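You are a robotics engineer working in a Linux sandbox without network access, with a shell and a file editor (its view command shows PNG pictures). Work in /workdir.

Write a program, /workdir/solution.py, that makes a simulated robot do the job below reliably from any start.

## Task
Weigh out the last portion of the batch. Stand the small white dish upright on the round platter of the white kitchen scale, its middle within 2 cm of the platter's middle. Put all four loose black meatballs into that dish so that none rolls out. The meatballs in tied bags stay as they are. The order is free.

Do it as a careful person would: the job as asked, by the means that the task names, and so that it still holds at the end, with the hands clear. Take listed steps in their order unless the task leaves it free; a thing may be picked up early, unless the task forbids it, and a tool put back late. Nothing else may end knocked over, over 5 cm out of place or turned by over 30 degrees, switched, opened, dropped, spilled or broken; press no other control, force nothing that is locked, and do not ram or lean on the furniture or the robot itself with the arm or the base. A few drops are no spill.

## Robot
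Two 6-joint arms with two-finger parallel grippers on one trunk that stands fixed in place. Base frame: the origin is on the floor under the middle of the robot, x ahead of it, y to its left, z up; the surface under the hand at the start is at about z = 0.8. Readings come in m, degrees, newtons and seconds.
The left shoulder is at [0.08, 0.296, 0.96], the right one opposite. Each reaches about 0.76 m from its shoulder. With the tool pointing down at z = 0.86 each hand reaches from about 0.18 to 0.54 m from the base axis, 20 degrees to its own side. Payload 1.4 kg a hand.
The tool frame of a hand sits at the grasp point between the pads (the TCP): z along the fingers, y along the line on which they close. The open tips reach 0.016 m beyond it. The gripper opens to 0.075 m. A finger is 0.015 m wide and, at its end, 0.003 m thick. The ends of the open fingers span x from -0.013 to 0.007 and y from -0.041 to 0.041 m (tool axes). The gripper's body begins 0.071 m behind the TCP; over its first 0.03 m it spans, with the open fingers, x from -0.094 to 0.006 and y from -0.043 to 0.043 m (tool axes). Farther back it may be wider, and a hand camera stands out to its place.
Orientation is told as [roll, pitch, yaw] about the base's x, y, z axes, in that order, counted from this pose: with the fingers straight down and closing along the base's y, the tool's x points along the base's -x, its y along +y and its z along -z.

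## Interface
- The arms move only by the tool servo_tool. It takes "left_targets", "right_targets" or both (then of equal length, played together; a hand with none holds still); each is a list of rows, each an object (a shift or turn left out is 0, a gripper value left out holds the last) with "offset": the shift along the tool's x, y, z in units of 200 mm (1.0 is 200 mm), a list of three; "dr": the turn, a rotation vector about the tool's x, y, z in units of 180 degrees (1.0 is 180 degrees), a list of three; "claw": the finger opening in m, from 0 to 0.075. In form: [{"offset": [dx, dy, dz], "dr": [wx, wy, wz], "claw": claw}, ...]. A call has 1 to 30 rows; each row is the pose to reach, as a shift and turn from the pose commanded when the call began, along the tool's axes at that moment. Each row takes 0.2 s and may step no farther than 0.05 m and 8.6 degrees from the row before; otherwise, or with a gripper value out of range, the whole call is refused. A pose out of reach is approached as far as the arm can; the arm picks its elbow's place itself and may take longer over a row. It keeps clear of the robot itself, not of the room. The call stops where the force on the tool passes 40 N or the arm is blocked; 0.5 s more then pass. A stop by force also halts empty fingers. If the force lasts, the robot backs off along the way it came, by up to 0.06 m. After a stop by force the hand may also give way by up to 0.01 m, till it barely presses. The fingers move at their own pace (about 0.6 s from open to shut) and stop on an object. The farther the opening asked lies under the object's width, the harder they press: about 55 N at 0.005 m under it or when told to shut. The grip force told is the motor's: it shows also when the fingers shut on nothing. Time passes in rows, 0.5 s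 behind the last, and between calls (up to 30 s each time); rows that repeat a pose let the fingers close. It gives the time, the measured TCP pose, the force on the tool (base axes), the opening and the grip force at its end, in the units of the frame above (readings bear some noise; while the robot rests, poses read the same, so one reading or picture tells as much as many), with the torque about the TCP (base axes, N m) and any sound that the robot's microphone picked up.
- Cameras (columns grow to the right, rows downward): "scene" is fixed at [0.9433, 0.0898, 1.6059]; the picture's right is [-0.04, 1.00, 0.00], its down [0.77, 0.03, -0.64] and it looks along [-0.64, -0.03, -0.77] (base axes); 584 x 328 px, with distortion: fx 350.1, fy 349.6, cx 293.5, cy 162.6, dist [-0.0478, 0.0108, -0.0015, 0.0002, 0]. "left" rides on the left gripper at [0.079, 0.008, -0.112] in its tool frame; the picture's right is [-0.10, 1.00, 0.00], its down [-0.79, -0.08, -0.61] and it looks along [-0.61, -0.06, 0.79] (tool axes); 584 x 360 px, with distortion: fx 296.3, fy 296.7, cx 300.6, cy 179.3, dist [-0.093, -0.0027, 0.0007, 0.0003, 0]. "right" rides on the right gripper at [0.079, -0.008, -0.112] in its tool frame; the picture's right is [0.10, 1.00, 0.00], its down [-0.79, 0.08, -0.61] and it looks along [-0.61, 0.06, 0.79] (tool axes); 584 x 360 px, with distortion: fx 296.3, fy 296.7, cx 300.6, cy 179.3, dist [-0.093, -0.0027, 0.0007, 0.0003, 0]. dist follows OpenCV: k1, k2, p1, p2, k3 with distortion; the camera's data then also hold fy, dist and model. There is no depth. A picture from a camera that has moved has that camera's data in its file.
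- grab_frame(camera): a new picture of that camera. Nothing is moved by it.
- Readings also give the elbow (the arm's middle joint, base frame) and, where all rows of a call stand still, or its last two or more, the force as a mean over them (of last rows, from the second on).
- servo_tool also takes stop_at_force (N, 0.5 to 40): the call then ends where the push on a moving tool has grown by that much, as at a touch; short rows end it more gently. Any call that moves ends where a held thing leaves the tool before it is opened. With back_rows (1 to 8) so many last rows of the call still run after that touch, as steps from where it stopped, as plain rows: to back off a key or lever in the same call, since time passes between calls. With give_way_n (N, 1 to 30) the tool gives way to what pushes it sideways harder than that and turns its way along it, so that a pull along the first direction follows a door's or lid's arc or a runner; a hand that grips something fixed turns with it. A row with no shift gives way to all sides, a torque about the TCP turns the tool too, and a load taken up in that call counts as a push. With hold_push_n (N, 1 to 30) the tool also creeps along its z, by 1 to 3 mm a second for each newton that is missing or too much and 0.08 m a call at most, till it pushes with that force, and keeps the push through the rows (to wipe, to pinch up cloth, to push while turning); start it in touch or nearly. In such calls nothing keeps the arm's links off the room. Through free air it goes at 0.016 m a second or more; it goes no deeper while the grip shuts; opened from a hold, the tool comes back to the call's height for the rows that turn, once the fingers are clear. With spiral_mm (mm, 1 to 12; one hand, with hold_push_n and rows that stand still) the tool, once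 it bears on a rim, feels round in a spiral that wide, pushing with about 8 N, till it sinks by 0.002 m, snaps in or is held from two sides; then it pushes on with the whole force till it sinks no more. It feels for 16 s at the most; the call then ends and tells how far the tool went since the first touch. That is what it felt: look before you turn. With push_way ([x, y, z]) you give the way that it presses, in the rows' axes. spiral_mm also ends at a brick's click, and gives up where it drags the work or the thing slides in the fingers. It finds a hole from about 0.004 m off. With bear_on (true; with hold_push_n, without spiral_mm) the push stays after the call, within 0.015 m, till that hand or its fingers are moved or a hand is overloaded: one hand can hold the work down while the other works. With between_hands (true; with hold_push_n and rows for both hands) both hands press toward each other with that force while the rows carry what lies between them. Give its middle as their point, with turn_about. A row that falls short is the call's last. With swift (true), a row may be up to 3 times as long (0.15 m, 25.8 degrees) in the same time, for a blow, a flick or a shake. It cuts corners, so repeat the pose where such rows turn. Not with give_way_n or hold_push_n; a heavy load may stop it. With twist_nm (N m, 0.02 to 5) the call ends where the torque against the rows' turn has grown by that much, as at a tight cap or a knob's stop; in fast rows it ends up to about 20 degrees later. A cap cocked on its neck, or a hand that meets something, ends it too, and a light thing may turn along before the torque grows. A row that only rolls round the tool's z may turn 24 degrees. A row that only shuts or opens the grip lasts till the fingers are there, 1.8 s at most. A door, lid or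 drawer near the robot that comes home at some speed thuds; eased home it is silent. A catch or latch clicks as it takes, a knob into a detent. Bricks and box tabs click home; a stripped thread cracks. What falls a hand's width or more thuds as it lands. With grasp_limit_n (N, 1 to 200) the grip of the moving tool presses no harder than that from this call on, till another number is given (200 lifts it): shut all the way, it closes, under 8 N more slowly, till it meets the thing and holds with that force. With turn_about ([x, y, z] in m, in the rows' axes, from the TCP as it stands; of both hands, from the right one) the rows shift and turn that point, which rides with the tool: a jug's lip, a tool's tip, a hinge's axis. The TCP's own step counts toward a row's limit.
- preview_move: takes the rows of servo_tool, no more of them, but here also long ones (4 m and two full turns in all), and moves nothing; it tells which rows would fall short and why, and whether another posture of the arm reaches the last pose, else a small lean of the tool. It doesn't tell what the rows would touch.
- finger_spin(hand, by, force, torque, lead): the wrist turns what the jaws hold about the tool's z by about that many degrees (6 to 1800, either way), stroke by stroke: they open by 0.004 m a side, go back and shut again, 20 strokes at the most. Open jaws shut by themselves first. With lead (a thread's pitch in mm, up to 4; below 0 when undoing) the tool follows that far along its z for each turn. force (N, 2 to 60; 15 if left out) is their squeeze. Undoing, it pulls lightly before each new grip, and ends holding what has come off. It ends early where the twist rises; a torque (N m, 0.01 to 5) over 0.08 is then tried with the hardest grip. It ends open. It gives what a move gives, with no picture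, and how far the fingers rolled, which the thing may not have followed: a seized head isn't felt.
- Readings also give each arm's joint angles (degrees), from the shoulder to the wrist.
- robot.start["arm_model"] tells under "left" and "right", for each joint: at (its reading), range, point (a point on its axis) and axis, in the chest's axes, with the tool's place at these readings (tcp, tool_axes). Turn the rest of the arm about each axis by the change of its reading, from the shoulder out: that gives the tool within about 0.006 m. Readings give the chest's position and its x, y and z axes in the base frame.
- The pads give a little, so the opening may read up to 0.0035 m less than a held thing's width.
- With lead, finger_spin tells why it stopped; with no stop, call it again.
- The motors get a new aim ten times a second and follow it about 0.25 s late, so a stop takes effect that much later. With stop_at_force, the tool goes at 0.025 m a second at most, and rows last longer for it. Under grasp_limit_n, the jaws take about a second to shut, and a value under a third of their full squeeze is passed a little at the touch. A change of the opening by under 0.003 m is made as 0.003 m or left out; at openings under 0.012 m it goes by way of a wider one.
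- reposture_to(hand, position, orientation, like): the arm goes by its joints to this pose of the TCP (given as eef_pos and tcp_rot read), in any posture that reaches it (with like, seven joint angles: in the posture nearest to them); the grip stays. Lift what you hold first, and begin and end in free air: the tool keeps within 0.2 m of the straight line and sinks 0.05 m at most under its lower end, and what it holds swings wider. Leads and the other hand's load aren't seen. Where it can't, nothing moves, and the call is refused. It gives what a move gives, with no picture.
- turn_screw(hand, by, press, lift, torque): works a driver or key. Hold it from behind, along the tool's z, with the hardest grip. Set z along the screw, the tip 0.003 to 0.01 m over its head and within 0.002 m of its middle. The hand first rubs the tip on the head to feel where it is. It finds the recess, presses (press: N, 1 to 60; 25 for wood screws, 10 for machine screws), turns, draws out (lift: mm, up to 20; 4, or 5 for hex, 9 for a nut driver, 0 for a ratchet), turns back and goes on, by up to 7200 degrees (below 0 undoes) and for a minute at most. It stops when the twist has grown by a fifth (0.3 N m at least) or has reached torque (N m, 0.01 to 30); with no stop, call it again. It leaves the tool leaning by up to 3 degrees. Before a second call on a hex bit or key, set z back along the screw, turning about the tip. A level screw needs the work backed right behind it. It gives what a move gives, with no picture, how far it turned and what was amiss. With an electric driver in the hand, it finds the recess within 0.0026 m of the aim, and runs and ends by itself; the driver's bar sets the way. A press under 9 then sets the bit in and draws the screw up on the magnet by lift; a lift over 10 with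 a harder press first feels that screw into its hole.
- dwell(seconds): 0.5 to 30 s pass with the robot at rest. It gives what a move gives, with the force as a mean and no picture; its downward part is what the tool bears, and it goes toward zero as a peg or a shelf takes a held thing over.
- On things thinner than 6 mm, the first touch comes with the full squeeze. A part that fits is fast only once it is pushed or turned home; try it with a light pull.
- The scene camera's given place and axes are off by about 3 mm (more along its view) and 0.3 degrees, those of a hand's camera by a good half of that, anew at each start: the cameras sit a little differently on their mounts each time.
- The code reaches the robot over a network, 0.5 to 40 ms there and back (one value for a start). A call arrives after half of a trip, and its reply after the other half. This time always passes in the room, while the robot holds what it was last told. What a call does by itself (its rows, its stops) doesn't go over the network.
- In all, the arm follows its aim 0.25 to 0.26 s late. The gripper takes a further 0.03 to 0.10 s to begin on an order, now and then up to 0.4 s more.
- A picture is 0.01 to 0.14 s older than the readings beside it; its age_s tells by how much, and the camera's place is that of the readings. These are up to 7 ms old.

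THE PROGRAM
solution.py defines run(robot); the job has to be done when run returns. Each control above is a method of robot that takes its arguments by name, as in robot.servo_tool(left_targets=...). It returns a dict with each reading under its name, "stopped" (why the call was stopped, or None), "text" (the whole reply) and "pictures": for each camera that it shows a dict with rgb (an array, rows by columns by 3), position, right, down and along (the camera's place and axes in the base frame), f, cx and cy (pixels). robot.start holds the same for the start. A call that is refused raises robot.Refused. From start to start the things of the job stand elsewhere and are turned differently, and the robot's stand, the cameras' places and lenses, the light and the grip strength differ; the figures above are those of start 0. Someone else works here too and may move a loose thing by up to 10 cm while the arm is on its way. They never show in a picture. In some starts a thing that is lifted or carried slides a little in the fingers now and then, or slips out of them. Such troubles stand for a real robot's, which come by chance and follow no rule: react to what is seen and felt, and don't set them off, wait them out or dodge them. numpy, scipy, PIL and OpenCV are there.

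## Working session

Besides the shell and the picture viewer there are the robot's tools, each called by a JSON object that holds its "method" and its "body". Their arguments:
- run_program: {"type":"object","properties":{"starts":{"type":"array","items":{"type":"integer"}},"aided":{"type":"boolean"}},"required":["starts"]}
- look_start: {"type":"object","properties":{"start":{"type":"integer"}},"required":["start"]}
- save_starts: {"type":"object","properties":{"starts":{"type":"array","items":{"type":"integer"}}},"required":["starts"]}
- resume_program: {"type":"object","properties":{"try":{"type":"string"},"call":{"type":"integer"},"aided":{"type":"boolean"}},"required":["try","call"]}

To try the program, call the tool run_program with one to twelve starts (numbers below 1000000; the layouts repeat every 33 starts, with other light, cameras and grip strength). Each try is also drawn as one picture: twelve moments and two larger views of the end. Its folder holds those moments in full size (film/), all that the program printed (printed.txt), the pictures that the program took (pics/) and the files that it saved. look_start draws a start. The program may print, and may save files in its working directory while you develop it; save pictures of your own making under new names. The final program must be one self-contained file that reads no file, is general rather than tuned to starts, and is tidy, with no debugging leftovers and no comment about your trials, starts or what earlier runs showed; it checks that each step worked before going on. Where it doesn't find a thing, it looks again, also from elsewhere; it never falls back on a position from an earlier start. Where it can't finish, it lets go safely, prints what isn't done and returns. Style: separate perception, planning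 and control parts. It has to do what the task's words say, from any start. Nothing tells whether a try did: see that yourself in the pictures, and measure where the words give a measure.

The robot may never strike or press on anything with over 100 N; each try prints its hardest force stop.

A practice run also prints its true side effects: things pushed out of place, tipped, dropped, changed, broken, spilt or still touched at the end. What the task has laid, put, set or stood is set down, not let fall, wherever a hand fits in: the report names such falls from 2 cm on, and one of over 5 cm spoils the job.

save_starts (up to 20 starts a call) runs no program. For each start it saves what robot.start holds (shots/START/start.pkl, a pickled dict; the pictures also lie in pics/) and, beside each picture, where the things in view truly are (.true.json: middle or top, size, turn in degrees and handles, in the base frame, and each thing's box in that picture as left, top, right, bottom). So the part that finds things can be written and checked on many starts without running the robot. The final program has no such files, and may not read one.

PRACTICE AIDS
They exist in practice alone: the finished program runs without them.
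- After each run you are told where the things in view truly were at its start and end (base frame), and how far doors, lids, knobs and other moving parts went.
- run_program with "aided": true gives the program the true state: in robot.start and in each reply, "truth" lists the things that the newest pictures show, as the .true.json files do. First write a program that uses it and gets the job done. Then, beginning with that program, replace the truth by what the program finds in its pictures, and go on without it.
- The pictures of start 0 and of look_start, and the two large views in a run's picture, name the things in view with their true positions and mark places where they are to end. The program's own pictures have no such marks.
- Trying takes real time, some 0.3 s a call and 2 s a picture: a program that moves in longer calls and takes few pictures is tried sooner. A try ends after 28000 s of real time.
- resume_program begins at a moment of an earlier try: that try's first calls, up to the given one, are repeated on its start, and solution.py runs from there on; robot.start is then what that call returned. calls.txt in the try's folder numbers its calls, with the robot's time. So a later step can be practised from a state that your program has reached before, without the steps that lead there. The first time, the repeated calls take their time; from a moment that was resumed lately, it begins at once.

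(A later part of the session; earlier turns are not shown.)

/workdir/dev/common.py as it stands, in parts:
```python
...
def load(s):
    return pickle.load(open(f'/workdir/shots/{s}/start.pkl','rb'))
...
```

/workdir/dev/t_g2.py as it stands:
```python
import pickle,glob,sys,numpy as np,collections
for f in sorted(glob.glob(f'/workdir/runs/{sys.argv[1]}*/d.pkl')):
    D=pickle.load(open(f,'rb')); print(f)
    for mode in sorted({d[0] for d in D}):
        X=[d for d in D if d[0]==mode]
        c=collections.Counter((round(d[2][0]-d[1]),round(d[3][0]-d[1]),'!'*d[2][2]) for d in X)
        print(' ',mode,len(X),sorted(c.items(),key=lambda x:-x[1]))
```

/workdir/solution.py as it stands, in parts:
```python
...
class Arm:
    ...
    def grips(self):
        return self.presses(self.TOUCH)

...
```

View /workdir/view/a.png

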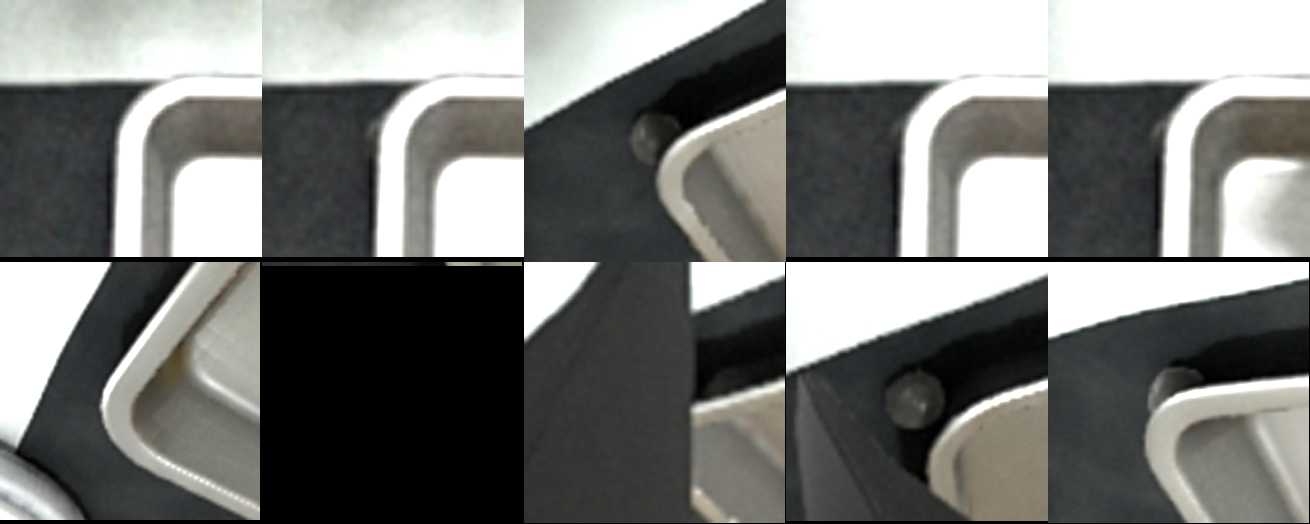

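```bash
cd /workdir/dev; python3 t_g2.py 046; sed -n '/^def _grips/,/^def _test/p' ../runs/053_start14/solution.py; python3 - <<'P'
import glob,pickle,numpy as np
for r in ('053','054','055','056'):
  for f in sorted(glob.glob(f'/workdir/runs/{r}*/grips.pkl'))[:1]:
    G=pickle.load(open(f,'rb')); print(f,[len(g) for g in G]); print(G[0][3])
P
grep -l "left the tool" ../runs/*/dbg.txt | tr '\n' ' '
```

```text
/workdir/runs/046_start17/d.pkl
  (1, 2.0) 210 [((-3, -3, ''), 111), ((-4, -4, ''), 35), ((-4, -1, ''), 29), ((-1, -4, ''), 15), ((-1, -1, ''), 8), ((-2, -4, ''), 4), ((-4, -2, ''), 3), ((-4, -3, ''), 2), ((-2, -2, ''), 2), ((-1, -2, ''), 1)]
  (1, 3.0) 191 [((-4, -4, ''), 156), ((-3, -3, ''), 35)]
  (9, 2.0) 210 [((-3, -3, ''), 210)]
  (200, 2.0) 210 [((-3, -3, ''), 210)]
/workdir/runs/046_start23/d.pkl
  (1, 2.0) 208 [((-4, -4, ''), 84), ((-3, -3, ''), 71), ((-4, -1, ''), 35), ((-1, -4, ''), 9), ((-2, -4, ''), 2), ((-2, -2, ''), 2), ((-1, -1, ''), 2), ((-4, -2, ''), 1), ((-1, -3, ''), 1), ((-2, -1, ''), 1)]
  (1, 3.0) 191 [((-4, -4, ''), 144), ((-3, -3, ''), 47)]
  (9, 2.0) 210 [((-3, -3, ''), 210)]
  (200, 2.0) 210 [((-3, -3, ''), 210)]
def _grips(self, seed):
    robot, out, rnd = self.arm.robot, [], np.random.default_rng(seed)
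    def rd(r): return r['left_opening'] * 1e3, r['left_grip_force'], bool(r['stopped']), r['time']
    def go(c, **k): return rd(robot.servo_tool(left_targets=[{'claw': c / 1e3}], **k))
    def give(f): return 1.45 * max(f, 0.0) ** 0.65
    def trial(start, limit):
        a = go(start + 3, grasp_limit_n=limit); b = go(a[0] - 2); c = go(b[0] - 2); d = rd(robot.dwell(seconds=0.6))
        out.append((limit, start, a, b, c, d)); return d[0], (c[1] + d[1]) / 2
    clear = 31.0
    for n in range(8):
        o, f = trial(clear, 9)
        if f > 0.9: break
        clear = o + 1.3
    widths = [o + give(f)]
    for k in range(26):
        w = np.median(widths[-3:])
        o, f = trial(max(w + rnd.uniform(-0.8, 1.0), o + 0.6), (9, 200)[rnd.integers(2)])
        widths.append(o + give(f) if f > 0.5 else o)
        if w < np.median(widths[:3]) - 5: break
    self.arm.start_afresh(); go(36)
    return out
def _test(self):
/workdir/runs/053_start14/grips.pkl [28, 17, 20, 17]
(200, np.float64(28.001758609720856), (31.2, 0.0, False, 38.1), (28.1, 0.0, False, 39.4), (25.4, 1.8, False, 40.3), (25.4, 2.4, False, 41.5))
/workdir/runs/054_start14/grips.pkl [130, 130, 130, 130]
(np.float64(28.187343915598387), np.float64(28.448480347704425), (31.7, 0.0, False, 31.5), (28.6, 0.5, False, 32.7), (25.9, 1.6, False, 33.5))
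/workdir/runs/055_start23/grips.pkl [10, 8, 27, 30]
(np.float64(24.742670758814445), np.float64(25.568044470308323), (28.400000000000002, 0.1, False, 27.0), (25.2, 0.1, False, 28.3), (24.0, 0.3, False, 29.7))
/workdir/runs/056_start23/grips.pkl [9, 30, 30, 30]
(np.float64(24.742670758814445), np.float64(24.632639083801152), (27.2, 0.1, False, 27.9), (24.400000000000002, 0.5, False, 29.2), (21.0, 3.6, True, 30.1))
../runs/008_start8/dbg.txt ../runs/010_start25/dbg.txt ../runs/033_start2/dbg.txt ../runs/045_start16/dbg.txt ../runs/045_start18/dbg.txt ../runs/045_start23/dbg.txt ../runs/045_start24/dbg.txt ../runs/098_start2/dbg.txt 
```

```bash
cd /workdir/dev; python3 - <<'P'
import glob,pickle,numpy as np
R=[]
for f in sorted(glob.glob('/workdir/runs/053*/grips.pkl')):
    for g in pickle.load(open(f,'rb')):
        for lim,st,a,b,c,d in g: R.append((lim,b[0],b[1],c[0],c[1],d[0],d[1],c[3]-b[3]))
R=np.array(R)
for lim in (9,200):
    X=R[R[:,0]==lim]; ex=X[:,1]-X[:,5]+X[:,6]/5.3-3
    print(lim,len(X),'excess',np.histogram(ex,[-9,-1.5,-.5,.5,1.5,2.5,4,20])[0],'force',np.histogram(X[:,6],[-1,1,2,3,4,6,9,99])[0],'max',np.sort(X[:,6])[-5:])
R=[]
for f in sorted(glob.glob('/workdir/runs/05[456]*/grips.pkl')):
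    for g in pickle.load(open(f,'rb')):
        for w,st,a,b,c in g:
            if w: R.append((int(f.split('/')[-2][:3]),b[0]-w,b[1],b[0]-c[0]+c[1]/5.3-3,c[1],c[3]-b[3]))
R=np.array(R)
for run in (54,55,56):
  for a,b in ((-2,-.5),(-.5,0),(0,.4),(.4,.8),(.8,2)):
    k=(R[:,0]==run)&(R[:,1]>=a)&(R[:,1]<b); X=R[k]
    if k.any(): print(run,a,b,k.sum(),'excess',np.histogram(X[:,3],[-9,-1.5,-.6,.6,1.5,2.5,4,20])[0],'max',np.sort(X[:,4])[-3:])
P
diff <(sed -n '/^def _grips/,/^def _test/p' ../runs/054_start14/solution.py) <(sed -n '/^def _grips/,/^def _test/p' ../runs/056_start23/solution.py);  diff <(sed -n '/^def _grips/,/^def _test/p' ../runs/055_start23/solution.py) <(sed -n '/^def _grips/,/^def _test/p' ../runs/056_start23/solution.py); for f in 008_start8 010_start25 033_start2 045_start16 045_start18; do grep -B12 -m1 "left the tool" ../runs/$f/dbg.txt | grep "==\|TEXT" | tail -2 | cut -c1-70 | tr '\n' '|'; echo; done
```

```text
9 267 excess [ 13  68 180   6   0   0   0] force [129  94  40   4   0   0   0] max [2.8 3.2 3.4 3.6 3.9]
200 202 excess [  7   1 194   0   0   0   0] force [42 85 71  4  0  0  0] max [2.9 3.  3.1 3.1 3.3]
54 -2 -0.5 22 excess [ 0  3 19  0  0  0  0] max [3.2 3.2 3.3]
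54 -0.5 0 253 excess [  0   2 248   3   0   0   0] max [3.3 3.7 3.7]
54 0 0.4 393 excess [  0   1 389   3   0   0   0] max [3.1 3.1 3.3]
54 0.4 0.8 401 excess [  0   1 398   2   0   0   0] max [2.7 3.  3.1]
54 0.8 2 370 excess [  0   1 368   1   0   0   0] max [2.3 2.3 2.7]
55 -0.5 0 5 excess [2 0 1 2 0 0 0] max [2.1 3.8 4.1]
55 0 0.4 9 excess [3 1 5 0 0 0 0] max [0.7 0.8 1. ]
55 0.4 0.8 10 excess [3 3 4 0 0 0 0] max [1.  1.3 2. ]
55 0.8 2 8 excess [0 0 8 0 0 0 0] max [1.2 1.4 1.6]
56 -2 -0.5 2 excess [0 0 2 0 0 0 0] max [0.1 1.9]
56 -0.5 0 8 excess [0 0 1 7 0 0 0] max [4.  4.1 4.5]
56 0 0.4 18 excess [ 0  0  2 15  1  0  0] max [3.4 3.5 4.7]
56 0.4 0.8 24 excess [ 0  0  6 17  1  0  0] max [3.1 3.2 4. ]
56 0.8 2 29 excess [ 0  0 19 10  0  0  0] max [2.6 2.7 5.3]
4a5
>     def nudge(o): return go(o - 2.55)
7c8
<         a = go(start + 3, grasp_limit_n=200); b = go(a[0] - 2.1); c = go(b[0] - 2.1)
---
>         a = go(start + 3, grasp_limit_n=200); b = go(a[0] - 2.1); c = nudge(b[0])
9,10c10,11
<     clear, widths, o, low = 31.0, [], 0, 0
<     while len(out) < 130 and clear > 19:
---
>     clear, widths, o, low = 30.0, [], 0, 0
>     while len(out) < _N and clear > 19:
12c13
<             o, f = trial(clear, 0); clear = o + 1.8
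---
>             o, f = trial(clear, 0); clear = min(o + 1.3, clear - 1)
5c5
<     def nudge(o): return rd(robot.servo_tool(left_targets=[{'claw': (o - 2.1) / 1e3, 'dr': [0, 0, 0.4 / 180]}, {'claw': (o - 1.25) / 1e3}]))
---
>     def nudge(o): return go(o - 2.55)
  32.0 == take_dish call 23|  47.6 TEXT stopped in row 6 (left hand): the held thing left the tool|
  19.8 == stand_dish call 14|
  21.6 == stand_dish call 15|
 135.5 == serve_ball call 87|
 113.7 == take_ball call 74|
```

```bash
cd /workdir/dev; ls; ls src; wc -l src/*; cat build.sh
```

```text
an10.py
an4.py
an5.py
an6.py
an7.py
an8.py
an9.py
ba.pkl
ba.py
build.sh
cam.py
common.py
debug_tail.py
dishes.pkl
e1.py
e2.py
e3.py
e4.py
e5.py
e6.py
e7.py
ed.py
errfit.py
g1.py
g2.py
g3.py
gains.pkl
kin.py
mini.py
mkres.py
mot.py
o.txt
plot.py
prep.pkl
prep.py
show.py
src
src_bak_045
src_bak_056
src_bak_097
src_bak_100
src_v1
src_v2
swap.pkl
t_balls.py
t_bg.py
t_bg2.py
t_box.py
t_box2.py
t_c10.py
t_c11.py
t_c12.py
t_c4.py
t_c5.py
t_c6.py
t_c7.py
t_c8.py
t_c9.py
t_cache.py
t_count.py
t_count2.py
t_count3.py
t_dish.py
t_disp.py
t_drift.py
t_edge.py
t_end.py
t_end2.py
t_end3.py
t_end4.py
t_end5.py
t_final.py
t_flop.py
t_g2.py
t_grip.py
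t_grip2.py
t_grip3.py
t_grip4.py
t_grip5.py
t_grip6.py
t_grip7.py
t_held.py
t_hist.py
t_inn.py
t_loose.py
t_order.py
t_pin.py
t_pin2.py
t_pin3.py
t_plan.py
t_poll.py
t_refit.py
t_s27.py
t_search.py
t_seq.py
t_serve.py
t_sign.py
t_sq.py
t_stray.py
t_stray2.py
t_tilt.py
t_tour.py
t_v.py
v1.py
x_axes.py
x_drop.py
x_grip.py
x_grip2.py
x_p.py
x_res.py
x_rule.py
x_t.py
x_twice.py
a_base.py
b_perception.py
c_eyes.py
d_planning.py
e_control.py
f_job.py
  211 src/a_base.py
  341 src/b_perception.py
  240 src/c_eyes.py
  216 src/d_planning.py
  121 src/e_control.py
  310 src/f_job.py
 1439 total
#!/bin/bash
cd /workdir/dev
python3 - "$@" <<'P'
import sys,glob
parts=[open(f).read().strip('\n') for f in sorted(glob.glob('src/*.py'))]
s='\n\n\n'.join(parts)+'\n'
if 'final' not in sys.argv: s+=open('debug_tail.py').read()
for extra in sys.argv[1:]:
    if extra.endswith('.py'): s+=open(extra).read()
compile(s,'solution.py','exec'); open('../solution.py','w').write(s); print(len(s.split('\n')),'lines')
P
```

```bash
cd /workdir/dev; cat src/a_base.py src/e_control.py
```

```text
"""Stand the small dish on the scale's platter and set the four loose meatballs into it.

The left arm does the job and the right arm stays out of its way. The parts are:
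  models      the shapes of the things and of the hand, and the arm's kinematics
  perception  finds the things in pictures and learns how far the arm's readings are off
  planning    picks reachable grips and paths that keep clear of the things
  control     moves an arm through the play of its joints
  job         looks, does the next step, checks it, and repeats
Lengths are in metres, joint angles in degrees, and places in the base frame.
"""
import copy
import itertools
from collections import namedtuple

import cv2
import numpy as np
from scipy import fft
from scipy.spatial.transform import Rotation

# ======================================================================== models

TABLE = 0.8
UP = np.array([0.0, 0.0, 1.0])
DOWN_POSE = np.diag([-1.0, 1.0, -1.0])
WORK_AREA = ((0.18, 0.98), (-0.45, 0.44))
SIDE_LIMIT, SIDE_HEIGHT = 0.4, 0.94
REACH = 0.7
PARKING = np.array([0.27, -0.4, 1.0])
NO_POINTS = np.zeros((0, 3))
SHOULDER = np.eye(6)[1]

BALL_COUNT = 4
BALL_RADIUS = 0.013
DISH_RADIUS, DISH_HEIGHT = 0.042, 0.03
DISH_WALL, DISH_FLOOR = 0.0025, 0.008
DISH_SECTION = np.array([(0, 0.0068), (0.0285, 0.0068), (0.0358, 0.0145), (0.0392, 0.022), (0.0408, 0.029)])
PLATTER_RADIUS, PLATTER_HEIGHT = 0.0697, 0.0378
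SCALE_BOX, SCALE_OFFSET, SCALE_HEIGHT = (0.114, 0.08, 0.02), -0.035, 0.032
KEYS_BOX, KEYS_OFFSET = (0.028, 0.095, 0.01), -0.116
TRAY_BOX, TRAY_OPENING, TRAY_HEIGHT = (0.1628, 0.1113, 0.0415), (0.1502, 0.0977, 0.029), 0.048
TRAY_SECTION = np.array([(0, 0.046), (0.002, 0.0485), (0.014, 0.0485), (0.024, 0.005), (0.028, 0.0)])
TRAY_FLOOR = 0.0015

# A finger in the tool frame: z, x of its far edge, thickness. Its near face is flat.
FINGER = np.array([(0.016, -0.005, 0.0025), (0.0, -0.017, 0.0045), (-0.012, -0.026, 0.0065),
                   (-0.03, -0.039, 0.014), (-0.05, -0.062, 0.022), (-0.064, -0.094, 0.023)])
FINGER_FACE = 0.0065
FULLY_OPEN = 0.075

# Where a ball's centre and the dish's rim lie in the tool frame when they are held. The dish is
# pinched by the thin top of its wall alone, since the wall thickens to a wedge farther down.
BALL_GRIP, RIM_GRIP = np.array([-0.002, 0.0, 0.009]), np.array([-0.002, 0.0, 0.006])
RIM_POINT, RIM_SLOPE = np.array([DISH_RADIUS - DISH_WALL / 2, 0.0, DISH_HEIGHT]), 10.0


def unit(v):
    return v / np.maximum(np.linalg.norm(v, axis=-1, keepdims=True), 1e-12)


def turn(rotvec):
    """Rotation matrices of rotation vectors in degrees."""
    rotvec = np.asarray(rotvec, float)
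    matrices = Rotation.from_rotvec(np.radians(rotvec).reshape(-1, 3)).as_matrix()
    return matrices.reshape(rotvec.shape[:-1] + (3, 3))


def turn_about(axis, degrees):
    return turn(np.asarray(degrees, float)[..., None] * np.eye(3)[axis])


def rotvec_of(matrix):
    """Rotation vectors in radians."""
    return Rotation.from_matrix(matrix.reshape(-1, 3, 3)).as_rotvec().reshape(matrix.shape[:-1])


def tool_axes(heading, pitch, lean=0.0):
    """The tool's axes with the fingers swung forward by pitch and sideways by lean."""
    return turn_about(2, heading) @ turn_about(0, lean) @ turn_about(1, -np.asarray(pitch)) @ DOWN_POSE


def axes_of(pose):
    """A thing's pose is x, y, z of its foot, its tilt about x and y, and its yaw."""
    return turn([pose[3], pose[4], 0.0]) @ turn_about(2, pose[5])


def to_base(pose, points):
    return points @ axes_of(pose).T + pose[:3]


def to_local(pose, points):
    return (points - pose[:3]) @ axes_of(pose)


def standing(x, y, z=TABLE, yaw=0.0):
    return np.array([x, y, z, 0.0, 0.0, yaw])


def box_distance(xy, box):
    """Signed distance from a rounded rectangle given as half length, half width, corner radius."""
    d = np.abs(xy[..., :2]) - (np.array(box[:2]) - box[2])
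    return np.linalg.norm(np.maximum(d, 0), axis=-1) + np.minimum(d.max(-1), 0) - box[2]


def section_distance(a, b, section):
    """Distance of the points (a, b) from a polyline."""
    best = np.full(np.shape(a), np.inf)
    for start, step in zip(section[:-1], np.diff(section, axis=0)):
        da, db = a - start[0], b - start[1]
        t = np.clip((da * step[0] + db * step[1]) / (step @ step), 0, 1)
        best = np.minimum(best, np.hypot(da - t * step[0], db - t * step[1]))
    return best


def finger_points(opening, levels):
    """Points on both fingers in the tool frame, as [finger, level, point, xyz]."""
    far = np.interp(-levels, -FINGER[:, 0], FINGER[:, 1])
    thick = np.interp(-levels, -FINGER[:, 0], FINGER[:, 2])
    across = np.array([0, 0.5, 1, 0, 0.5, 1])
    outer = np.array([0, 0, 0, 1, 1, 0.8])
    x = FINGER_FACE + (far - FINGER_FACE)[:, None] * across
    y = opening / 2 + thick[:, None] * outer
    finger = np.stack([x, y, np.broadcast_to(levels[:, None], x.shape)], -1)
    return np.stack([finger, finger * [1, -1, 1]])


def hand_points(opening):
    """Points on the fingers, the gripper's body and the camera with its stalk, in the tool frame."""
    body = [(x, y, z) for x in (-0.094, -0.044, 0.0065) for y in np.linspace(-0.055, 0.055, 7)
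            for z in (-0.07, -0.09)]
    stalk = [(x, 0.005, -0.125) for x in np.linspace(-0.01, 0.07, 7)]
    camera = [(0.086 + x, 0.009 + y, -0.121 + z) for x in (-0.015, 0, 0.015) for y in (-0.015, 0.015)
              for z in (-0.015, 0, 0.015)]
    fingers = finger_points(opening, np.linspace(0.016, -0.064, 15)).reshape(-1, 3)
    return np.vstack([fingers, body, stalk, camera])


def arm_parts(kinematics, joints, opening):
    """The links, the gripper and the fingers of an arm, each as points of a convex body."""
    tcp, tool, _, knuckles = kinematics.chain(joints)
    corners = np.vstack([np.eye(3), -np.eye(3)])
    links = [np.vstack([a + 0.06 * corners, b + 0.06 * corners]) for a, b in zip(knuckles[:-1], knuckles[1:])]
    return links + [hand_points(opening) @ tool.T + tcp]


class Kinematics:
    """An arm as its readings tell it. Every method takes one set of joint angles or a batch."""

    ELBOW_LEAST = 27.0
    HOME = np.array([0.0, 27.0, 93.0, 60.0, 90.0, 0.0])

    def __init__(self, start, hand):
        model = start['arm_model'][hand]
        chest, origin = np.array(start['chest axes'], float).T, np.array(start['chest position'])
        self.used = [i for i, axis in enumerate(model['axis']) if any(axis)]
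        self.at = np.array(model['at'])[self.used]
        self.points = np.array(model['point'])[self.used] @ chest.T + origin
        self.axes = unit(np.array(model['axis'])[self.used] @ chest.T)
        self.tcp = chest @ np.array(model['tcp']) + origin
        self.tool = Rotation.from_matrix(chest @ np.array(model['tool_axes']).T).as_matrix()
        self.low, self.high = (np.array(model['range'], float)[self.used] + [4.0, -4.0]).T
        self.low[2] = self.ELBOW_LEAST

    def chain(self, q):
        """The TCP, the tool's axes, and each joint's axis and point."""
        turns = turn((q - self.at)[..., None] * self.axes)
        rot, shift, axes, points = np.eye(3), np.zeros(q.shape[:-1] + (3,)), [], []
        for i, point in enumerate(self.points):
            points.append(rot @ point + shift)
            rot = rot @ turns[..., i, :, :]
            shift = points[-1] - rot @ point
            axes.append(rot @ self.axes[i])
        return rot @ self.tcp + shift, rot @ self.tool, np.stack(axes, -2), np.stack(points, -2)

    def forward(self, q):
        return self.chain(q)[:2]

    def inverse(self, position, axes, seed=None):
        """Joint angles for tool poses, and whether each pose is within reach."""
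        q = np.broadcast_to(self.HOME if seed is None else seed, np.shape(position)[:-1] + (6,)).copy()
        for _ in range(40):
            tcp, tool, joint_axes, joint_points = self.chain(q)
            error = np.concatenate([position - tcp, 0.2 * rotvec_of(axes @ np.swapaxes(tool, -1, -2))], -1)
            reached = np.linalg.norm(error, axis=-1) < 2e-4
            if reached.all():
                break
            rows = np.concatenate([np.cross(joint_axes, tcp[..., None, :] - joint_points), 0.2 * joint_axes], -1)
            normal = rows @ np.swapaxes(rows, -1, -2) + 1e-5 * np.eye(6)
            step = np.degrees(np.linalg.solve(normal, rows @ error[..., None])[..., 0])
            step /= np.maximum(1, np.abs(step).max(-1, keepdims=True) / 20)
            q = np.clip(q + step, self.low, self.high)
        return q, reached

    def at_ease(self, q):
        """Whether joint angles leave some travel for corrections."""
        margin = np.array([3.0, 3.0, 9.0, 3.0, 3.0, 6.0])
        return np.all((q > self.low + margin) & (q < self.high - margin), -1)

    def corrected(self, offsets, shift, twist):
        """The arm with offsets on its joints' readings, a shift of the whole and a twist of the tool."""
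        arm = copy.copy(self)
        arm.at = self.at - offsets
        shift = shift + self.forward(self.HOME)[0] - arm.forward(self.HOME)[0]
        arm.points, arm.tcp, arm.tool = self.points + shift, self.tcp + shift, self.tool @ turn(twist)
        return arm

    def heading(self, position):
        """The direction from the shoulder to a place."""
        d = np.asarray(position) - self.points[0]
        return np.degrees(np.arctan2(d[..., 1], d[..., 0]))


# ======================================================================= control

class Arm:
    """Moves an arm along joint paths.

    A joint trails its command by its play, so the command leads the aim by that much; at a reversal
    the lead changes over gradually. What the joints still miss their aim by is learned as a bias,
    which holds through short moves.
    """

    PLAY = np.array([0.18, 0.78, 0.27, 0.35, 0.25, 0.27])
    LEAD_RATE = np.array([4.0, 2.0, 1.5, 1.5, 4.0, 4.0])
    BIAS_GAIN = 0.65
    LEAST_STEP = 0.003
    TOUCH, PINCH, NO_LIMIT = 0.22, 0.75, 200
    SQUEEZE_DOUBT = 0.8

    def __init__(self, robot, hand):
        self.robot, self.hand = robot, hand
        self.kinematics = Kinematics(robot.start, hand)
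        self.read(robot.start)
        self.start_afresh()

    def start_afresh(self):
        self.aim, self.lead, self.bias = self.joints, np.zeros(6), np.zeros(6)

    def read(self, reply):
        self.joints = np.array(reply[f'{self.hand}_joint angles'])[self.kinematics.used]
        self.opening, self.squeeze = reply[f'{self.hand}_opening'], reply[f'{self.hand}_grip_force']

    def send(self, rows, **options):
        try:
            reply = self.robot.servo_tool(**{f'{self.hand}_targets': rows}, **options)
        except self.robot.Refused as refusal:
            raise Setback(f'a move was refused ({refusal})') from refusal
        self.read(reply)
        return reply

    def move(self, commands):
        """Go through these commands, of which the first is the present one."""
        tcps, axes = self.kinematics.forward(commands)
        reply = self.send([{'offset': (shift / 0.2).tolist(), 'dr': (twist / np.pi).tolist()}
                           for shift, twist in zip((tcps[1:] - tcps[0]) @ axes[0], rotvec_of(axes[0].T @ axes[1:]))])
        if reply['stopped'] or 'out of reach' in reply['text']:
            self.start_afresh()
            raise (Slip if 'left the tool' in reply['text'] else Setback)(reply['stopped'] or 'a row was out of reach')

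    def rows_along(self, commands, step):
        """Commands at even steps along these, the first and the last included."""
        tcps, axes = self.kinematics.forward(commands)
        turned = np.degrees(np.linalg.norm(rotvec_of(axes[1:] @ np.swapaxes(axes[:-1], 1, 2)), axis=1))
        lengths = np.maximum(np.linalg.norm(np.diff(tcps, axis=0), axis=1) / step, turned / 5.5)
        marks = np.append(0, np.cumsum(lengths + 1e-6))
        times = np.append(np.linspace(0, marks[-1], int(marks[-1]) + 2), marks[-1])
        return np.stack([np.interp(times, marks, column) for column in commands.T], -1)

    def follow(self, path, step, blocked=False):
        """Go along a joint path in rows no longer than step. A miss that came from being blocked fades out."""
        kept = np.clip(1.5 - np.abs(path - self.joints).max(1, keepdims=True) / 16, 0, 1)
        if blocked:
            kept *= np.linspace(0.8, 0, len(path))[:, None]
        biases = kept * (self.bias + self.BIAS_GAIN * (self.aim - self.bias - self.joints))
        commands = [self.aim + self.lead]
        for aim, share in itertools.product(path + biases, (0.25, 1.0)):
            change = share * (aim - self.aim)
            self.aim, self.lead = self.aim + change, np.clip(self.lead + self.LEAD_RATE * change, -self.PLAY, self.PLAY)
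            commands.append(self.aim + self.lead)
        self.bias = biases[-1]
        rows = self.rows_along(np.array(commands), step)
        try:
            for first in range(0, len(rows) - 1, 30):
                self.move(rows[first:first + 31])
        except Slip:
            if not self.grips():
                raise
            self.follow(path[np.abs(path - self.joints).max(1).argmin():], step)
        if np.linalg.norm(np.subtract(*self.kinematics.forward(np.array([path[-1], self.joints]))[0])) > 0.025:
            raise Setback('the hand did not arrive')

    def set_fingers(self, opening):
        self.send([{'claw': float(opening)}], grasp_limit_n=self.NO_LIMIT)

    def shut(self, force):
        """Close the fingers on a hard thing with no more than this force, and let them settle."""
        self.send([{'claw': 0.0}], grasp_limit_n=force)
        self.read(self.robot.dwell(seconds=0.7))

    def presses(self, force):
        """Whether the grip force is above this, by the mean of as many readings as their noise calls for."""
        readings = [self.squeeze]
        while len(readings) < 8 and abs(np.mean(readings) - force) < self.SQUEEZE_DOUBT / np.sqrt(len(readings)):
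            self.read(self.robot.dwell(seconds=0.5))
            readings.append(self.squeeze)
        return np.mean(readings) > force

    def grips(self):
        return self.presses(self.TOUCH)

    def close_a_step(self):
        self.set_fingers(self.opening - 0.85 * self.LEAST_STEP)

    def pinch(self, widest, narrowest):
        """Take a soft thing of about such a width lightly, and tell whether it was there.

        The fingers overshoot if they close any farther once they touch. So every try is their one least
        step from clear of the thing, and a try that comes out too loose is begun anew, a little narrower.
        """
        clear, enough = widest, self.PINCH
        for _ in range(16):
            self.set_fingers(clear + self.LEAST_STEP)
            self.close_a_step()
            if self.squeeze > self.TOUCH:
                clear, enough = self.opening + 0.001, max(0.8 * enough, 2 * self.TOUCH)
                continue
            self.close_a_step()
            if self.presses(enough):
                return True
            clear = self.opening + self.LEAST_STEP - 0.001
            if clear < narrowest:
                break
        return False
```

```bash
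cd /workdir/dev; cat src/f_job.py
```

```text
# =========================================================================== job

# A thing in the fingers: its points, its origin and its upright in the tool frame, and where it was taken.
Load = namedtuple('Load', 'name points origin upright home')


class Job:
    """Looks, does the next step, checks it, and repeats."""

    STEP_LIMIT = 20
    DISH_FORCE = 30

    def __init__(self, robot):
        self.arm, self.other_arm = Arm(robot, 'left'), Arm(robot, 'right')
        self.eyes = Eyes(robot, self.arm, self.other_arm)
        self.load = None
        self.loose, self.served = [], NO_POINTS
        self.tidy_scene = None
        self.delivered = self.setbacks = 0

    @property
    def estimate(self):
        return self.eyes.estimate

    def planner(self, without=()):
        served = to_base(self.estimate['dish'], self.served)
        if self.holds('dish'):
            served, without = NO_POINTS, ['dish']
        return Planner(self.estimate.arm(), self.arm.joints, Obstacles(self.estimate, self.loose, served, without))

    def tool(self):
        return self.estimate.arm().forward(self.arm.joints)

    def holds(self, name):
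        return self.load is not None and self.load.name == name

    # ---- moves

    def travel(self, goal):
        points = np.vstack([hand_points(self.arm.opening), self.load.points if self.load else NO_POINTS])
        self.arm.follow(self.planner().transit(goal, points), 0.016 if self.load else 0.028)

    def hover(self, thing, grip):
        self.travel(self.planner().joints_at(thing + grip.offset + grip.retreat, grip.axes))

    def slide(self, thing, grip, share):
        """Go along the grip's approach till that share of it is left."""
        self.arm.follow(self.planner().line(thing + grip.offset + share * grip.retreat), 0.008)

    def land(self, thing, grip):
        """Go to the end of the grip's approach in short steps, as long as they gain ground; give what is still missing."""
        left, miss = 0.009, np.inf
        for _ in range(5):
            self.slide(thing, grip, left / np.linalg.norm(grip.retreat))
            before, miss = miss, np.linalg.norm(thing + grip.offset - self.tool()[0])
            if miss < 0.003 or miss > before - 0.001:
                break
            left = max(miss - 0.013, 0.0)
        return miss

    def rise(self, height, way=UP, blocked=False):
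        self.arm.follow(self.planner().rise(height * way), 0.01, blocked)

    def open_to(self, opening):
        if abs(opening - self.arm.opening) > 0.003:
            self.arm.set_fingers(opening)

    def park_other_arm(self):
        planner = Planner(self.other_arm.kinematics, self.other_arm.joints, Obstacles(self.estimate))
        lifted = planner.rise(max(PARKING[2] - planner.tcp[2], 0.01) * UP)
        self.other_arm.follow(np.array([*lifted, planner.joints_at(PARKING, tool_axes(-25, 0))]), 0.03)

    # ---- looking

    def lookouts(self):
        yield np.array([0.36, 0.15, TABLE]), 0.22
        for name, along, distance in (('dish', 0, 0.1), ('tray', -0.09, 0.15)):
            if name in self.estimate.known:
                yield to_base(self.estimate[name], np.array([along, 0, 0.02])), distance
        for x, y in ((0.45, -0.08), (0.3, 0.34), (0.3, 0.0), (0.5, 0.3)):
            yield np.array([x, y, TABLE]), 0.22

    def survey(self):
        """Look from one place after another till the things are found and every ball is accounted for."""
        self.estimate.known.discard('ball')
        in_tray, counted = [], False
        for place, distance in self.lookouts():
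            self.travel(self.planner().lookout(place, distance))
            self.open_to(FULLY_OPEN)
            scene, hand = (self.eyes.look(camera, search=True) for camera in ('scene', 'left'))
            if not self.estimate.known >= {'scale', 'tray', 'dish'}:
                continue
            in_tray = without_doubles(in_tray + self.eyes.balls_in_tray(scene) + self.eyes.balls_in_tray(hand))
            self.loose = from_right_to_left(in_tray)
            if not counted:
                self.served, counted = self.eyes.balls_in_dish(scene, hand, BALL_COUNT - len(in_tray)), True
            missing = BALL_COUNT - len(in_tray) - min(len(self.served), self.delivered)
            if missing <= 0:
                self.tidy_scene = scene
                return
            strays = self.eyes.strays(scene, hand, self.tidy_scene)
            if strays:
                self.loose = strays[:missing] + self.loose
                return
        if not counted:
            raise Setback('the scale, the tray or the dish is not to be seen')
        self.delivered = len(self.served)

    def confirm(self, name):
        """Look again, and give up the step if the thing is in sight and isn't where it was."""
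        missed = False
        for camera in ('left', 'scene'):
            sight = self.eyes.look(camera, hidden=self.load.points if self.holds('ball') else NO_POINTS)
            if name in sight.seen:
                return
            missed |= name in sight.missed
        if missed:
            raise Setback(f'the {name} is not where it was')

    def platter(self):
        return to_base(self.estimate['scale'], PLATTER_HEIGHT * UP)

    def dish_is_placed(self, slack):
        offset = self.estimate['dish'][:3] - self.platter()
        return np.linalg.norm(offset[:2]) < slack and abs(offset[2]) < 0.01

    # ---- taking a thing

    def reach_for(self, name, plan):
        """Bring the open fingers round a thing, and look at it twice on the way."""
        grip = plan()
        self.open_to(grip.opening)
        self.hover(self.estimate[name][:3], grip)
        self.confirm(name)
        grip = plan()
        self.open_to(grip.opening)
        self.hover(self.estimate[name][:3], grip)
        self.slide(self.estimate[name][:3], grip, 0.42)
        self.confirm(name)
        if self.land(self.estimate[name][:3], grip) > 0.006:
            raise Setback(f'something is in the way of the fingers at the {name}')
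        return grip

    def note_load(self, name, points, home):
        """Note how a thing with these points of its own lies in the fingers."""
        (tcp, axes), pose = self.tool(), self.estimate[name]
        self.load = Load(name, (to_base(pose, points) - tcp) @ axes, (pose[:3] - tcp) @ axes, axes_of(pose)[:, 2] @ axes, home)

    def load_origin(self):
        tcp, axes = self.tool()
        return tcp + axes @ self.load.origin

    def let_go(self, opening):
        self.load = None
        self.arm.set_fingers(opening)

    # ---- the dish

    def take_dish(self):
        grip = self.reach_for('dish', lambda: self.planner(['dish']).take_dish(self.estimate['dish'], self.platter()))
        self.arm.shut(self.DISH_FORCE)
        if self.arm.opening > 0.0065:
            self.arm.set_fingers(0.018)
            self.slide(self.estimate['dish'][:3], grip, 0.06)
            self.arm.shut(self.DISH_FORCE)
        self.note_load('dish', dish_points(), self.estimate['dish'][:3])
        self.rise(0.025)
        self.measure_dish_in_hand()

    def measure_dish_in_hand(self):
        tilt = np.cross(UP, self.tool()[1] @ self.load.upright)
        tilt = unit(tilt) * np.degrees(np.arcsin(np.linalg.norm(tilt)))
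        self.estimate.place('dish', np.array([*self.load_origin(), *tilt[:2], 0]), Estimate.IN_HAND)
        sight = self.eyes.look('left')
        if 'dish' not in sight.seen:
            raise Setback('the dish is not seen in the fingers')
        self.note_load('dish', dish_points(), self.load.home)
        if 'scale' in sight.missed:
            self.confirm('scale')

    def stand_dish(self, goal):
        """Stand the held dish on the goal, which is asked for anew after each look."""
        self.hover(goal(), self.planner().set_dish(goal(), self.estimate['dish']))
        self.measure_dish_in_hand()
        grip = self.planner().set_dish(goal(), self.estimate['dish'])
        self.hover(goal(), grip)
        self.slide(goal(), grip, 0.4)
        if self.land(goal(), grip) > 0.012:
            raise Setback('something is in the way of the dish')
        self.estimate.place('dish', standing(*self.load_origin()[:2], goal()[2]))
        self.let_go(grip.opening)
        self.rise(0.045, -grip.axes[:, 2])

    # ---- the balls

    def take_ball(self):
        self.estimate.place('ball', standing(*self.loose.pop(self.setbacks // 2 % len(self.loose))))
        self.reach_for('ball', lambda: self.planner().take_ball(self.estimate['ball'][:3]))
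        self.estimate.known.discard('ball')
        if not self.arm.pinch(0.031, 0.021):
            raise Setback('no meatball is between the fingers')
        self.note_load('ball', ball_points(), self.estimate['ball'][:3])
        self.load = self.load._replace(origin=self.load.origin * [1, 0, 1])
        self.rise(0.055)
        if not self.arm.grips():
            self.let_go(self.arm.opening + 0.012)
            raise Setback('the meatball has not come up with the fingers')

    def serve_ball(self):
        grip = self.planner().serve_ball(self.estimate['dish'], self.served[:3], self.load.origin, self.arm.opening + 0.001)
        self.hover(self.estimate['dish'][:3], grip._replace(retreat=1.3 * grip.retreat))
        self.confirm('dish')
        self.slide(self.estimate['dish'][:3], grip, 0.5)
        self.confirm('dish')
        self.land(self.estimate['dish'][:3], grip)
        centre = to_local(self.estimate['dish'], self.load_origin())
        if np.linalg.norm(centre[:2]) > DISH_RADIUS - BALL_RADIUS or centre[2] > DISH_HEIGHT + 1.5 * BALL_RADIUS:
            raise Setback('the meatball does not get into the dish')
        self.delivered += int(self.arm.grips())
        self.let_go(grip.opening)
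        self.slide(self.estimate['dish'][:3], grip, 1)

    # ---- setbacks

    def put_back(self):
        """Set the load down where it was taken."""
        home = self.load.home
        if self.holds('dish'):
            self.stand_dish(lambda: home)
            return
        grip = self.planner().take_ball(home + 0.002 * UP)
        self.hover(home, grip)
        self.slide(home, grip, 0.4)
        self.land(home + 0.002 * UP, grip)
        self.let_go(grip.opening)

    def lower_load(self):
        """Let go of the load as low as it gets where it is."""
        for _ in range(3):
            planner = self.planner()
            points = np.vstack([hand_points(self.arm.opening), self.load.points])
            room = planner.obstacles.room(planner.tcp[None], planner.axes[None], points)[0]
            self.arm.follow(planner.line(planner.tcp - max(room - 0.002, 0) * UP), 0.008)
        self.let_go(self.arm.opening + 0.012)

    def withdraw(self):
        """Take the hand up into free air."""
        if not self.load:
            self.open_to(max(self.arm.opening, 0.02))
        self.rise(np.clip(TABLE + 0.1 - self.tool()[0][2], 0.01, 0.02 if self.holds('dish') else 0.1), blocked=True)

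    def attempt(self, step):
        """Do a step, and tell whether it worked."""
        try:
            step()
            return True
        except Setback as setback:
            print(f'Setback: {setback}.')
            if isinstance(setback, Slip):
                self.load = None
            return False

    def recover(self):
        self.setbacks += 1
        self.attempt(self.withdraw)
        if self.load:
            for step in (self.put_back, self.lower_load, lambda: self.let_go(self.arm.opening + 0.012)):
                if self.load:
                    self.attempt(step)
            self.attempt(self.withdraw)

    # ---- the whole

    def move_dish(self):
        self.take_dish()
        self.stand_dish(self.platter)

    def move_ball(self):
        self.take_ball()
        self.serve_ball()

    def next_step(self):
        if not self.dish_is_placed(0.016 if len(self.served) else 0.011):
            return self.move_dish
        return self.move_ball if self.loose else None

    def report(self):
        undone = []
        if not (self.estimate.known >= {'scale', 'dish'} and self.dish_is_placed(0.02)):
            undone.append("the dish is not seen in the middle of the scale's platter")
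        if self.loose or len(self.served) < BALL_COUNT:
            undone.append(f'only {len(self.served)} of the {BALL_COUNT} meatballs are seen in the dish')
        print(f"Not done: {'; '.join(undone)}." if undone else 'Done: the dish stands on the platter with all the meatballs.')

    def run(self):
        self.attempt(self.park_other_arm)
        for steps_left in range(self.STEP_LIMIT, -1, -1):
            if self.attempt(self.survey):
                step = self.next_step()
                if step is None or not steps_left:
                    break
                if self.attempt(step):
                    self.setbacks = 0
                    continue
            self.recover()
        self.report()


def run(robot):
    Job(robot).run()
```

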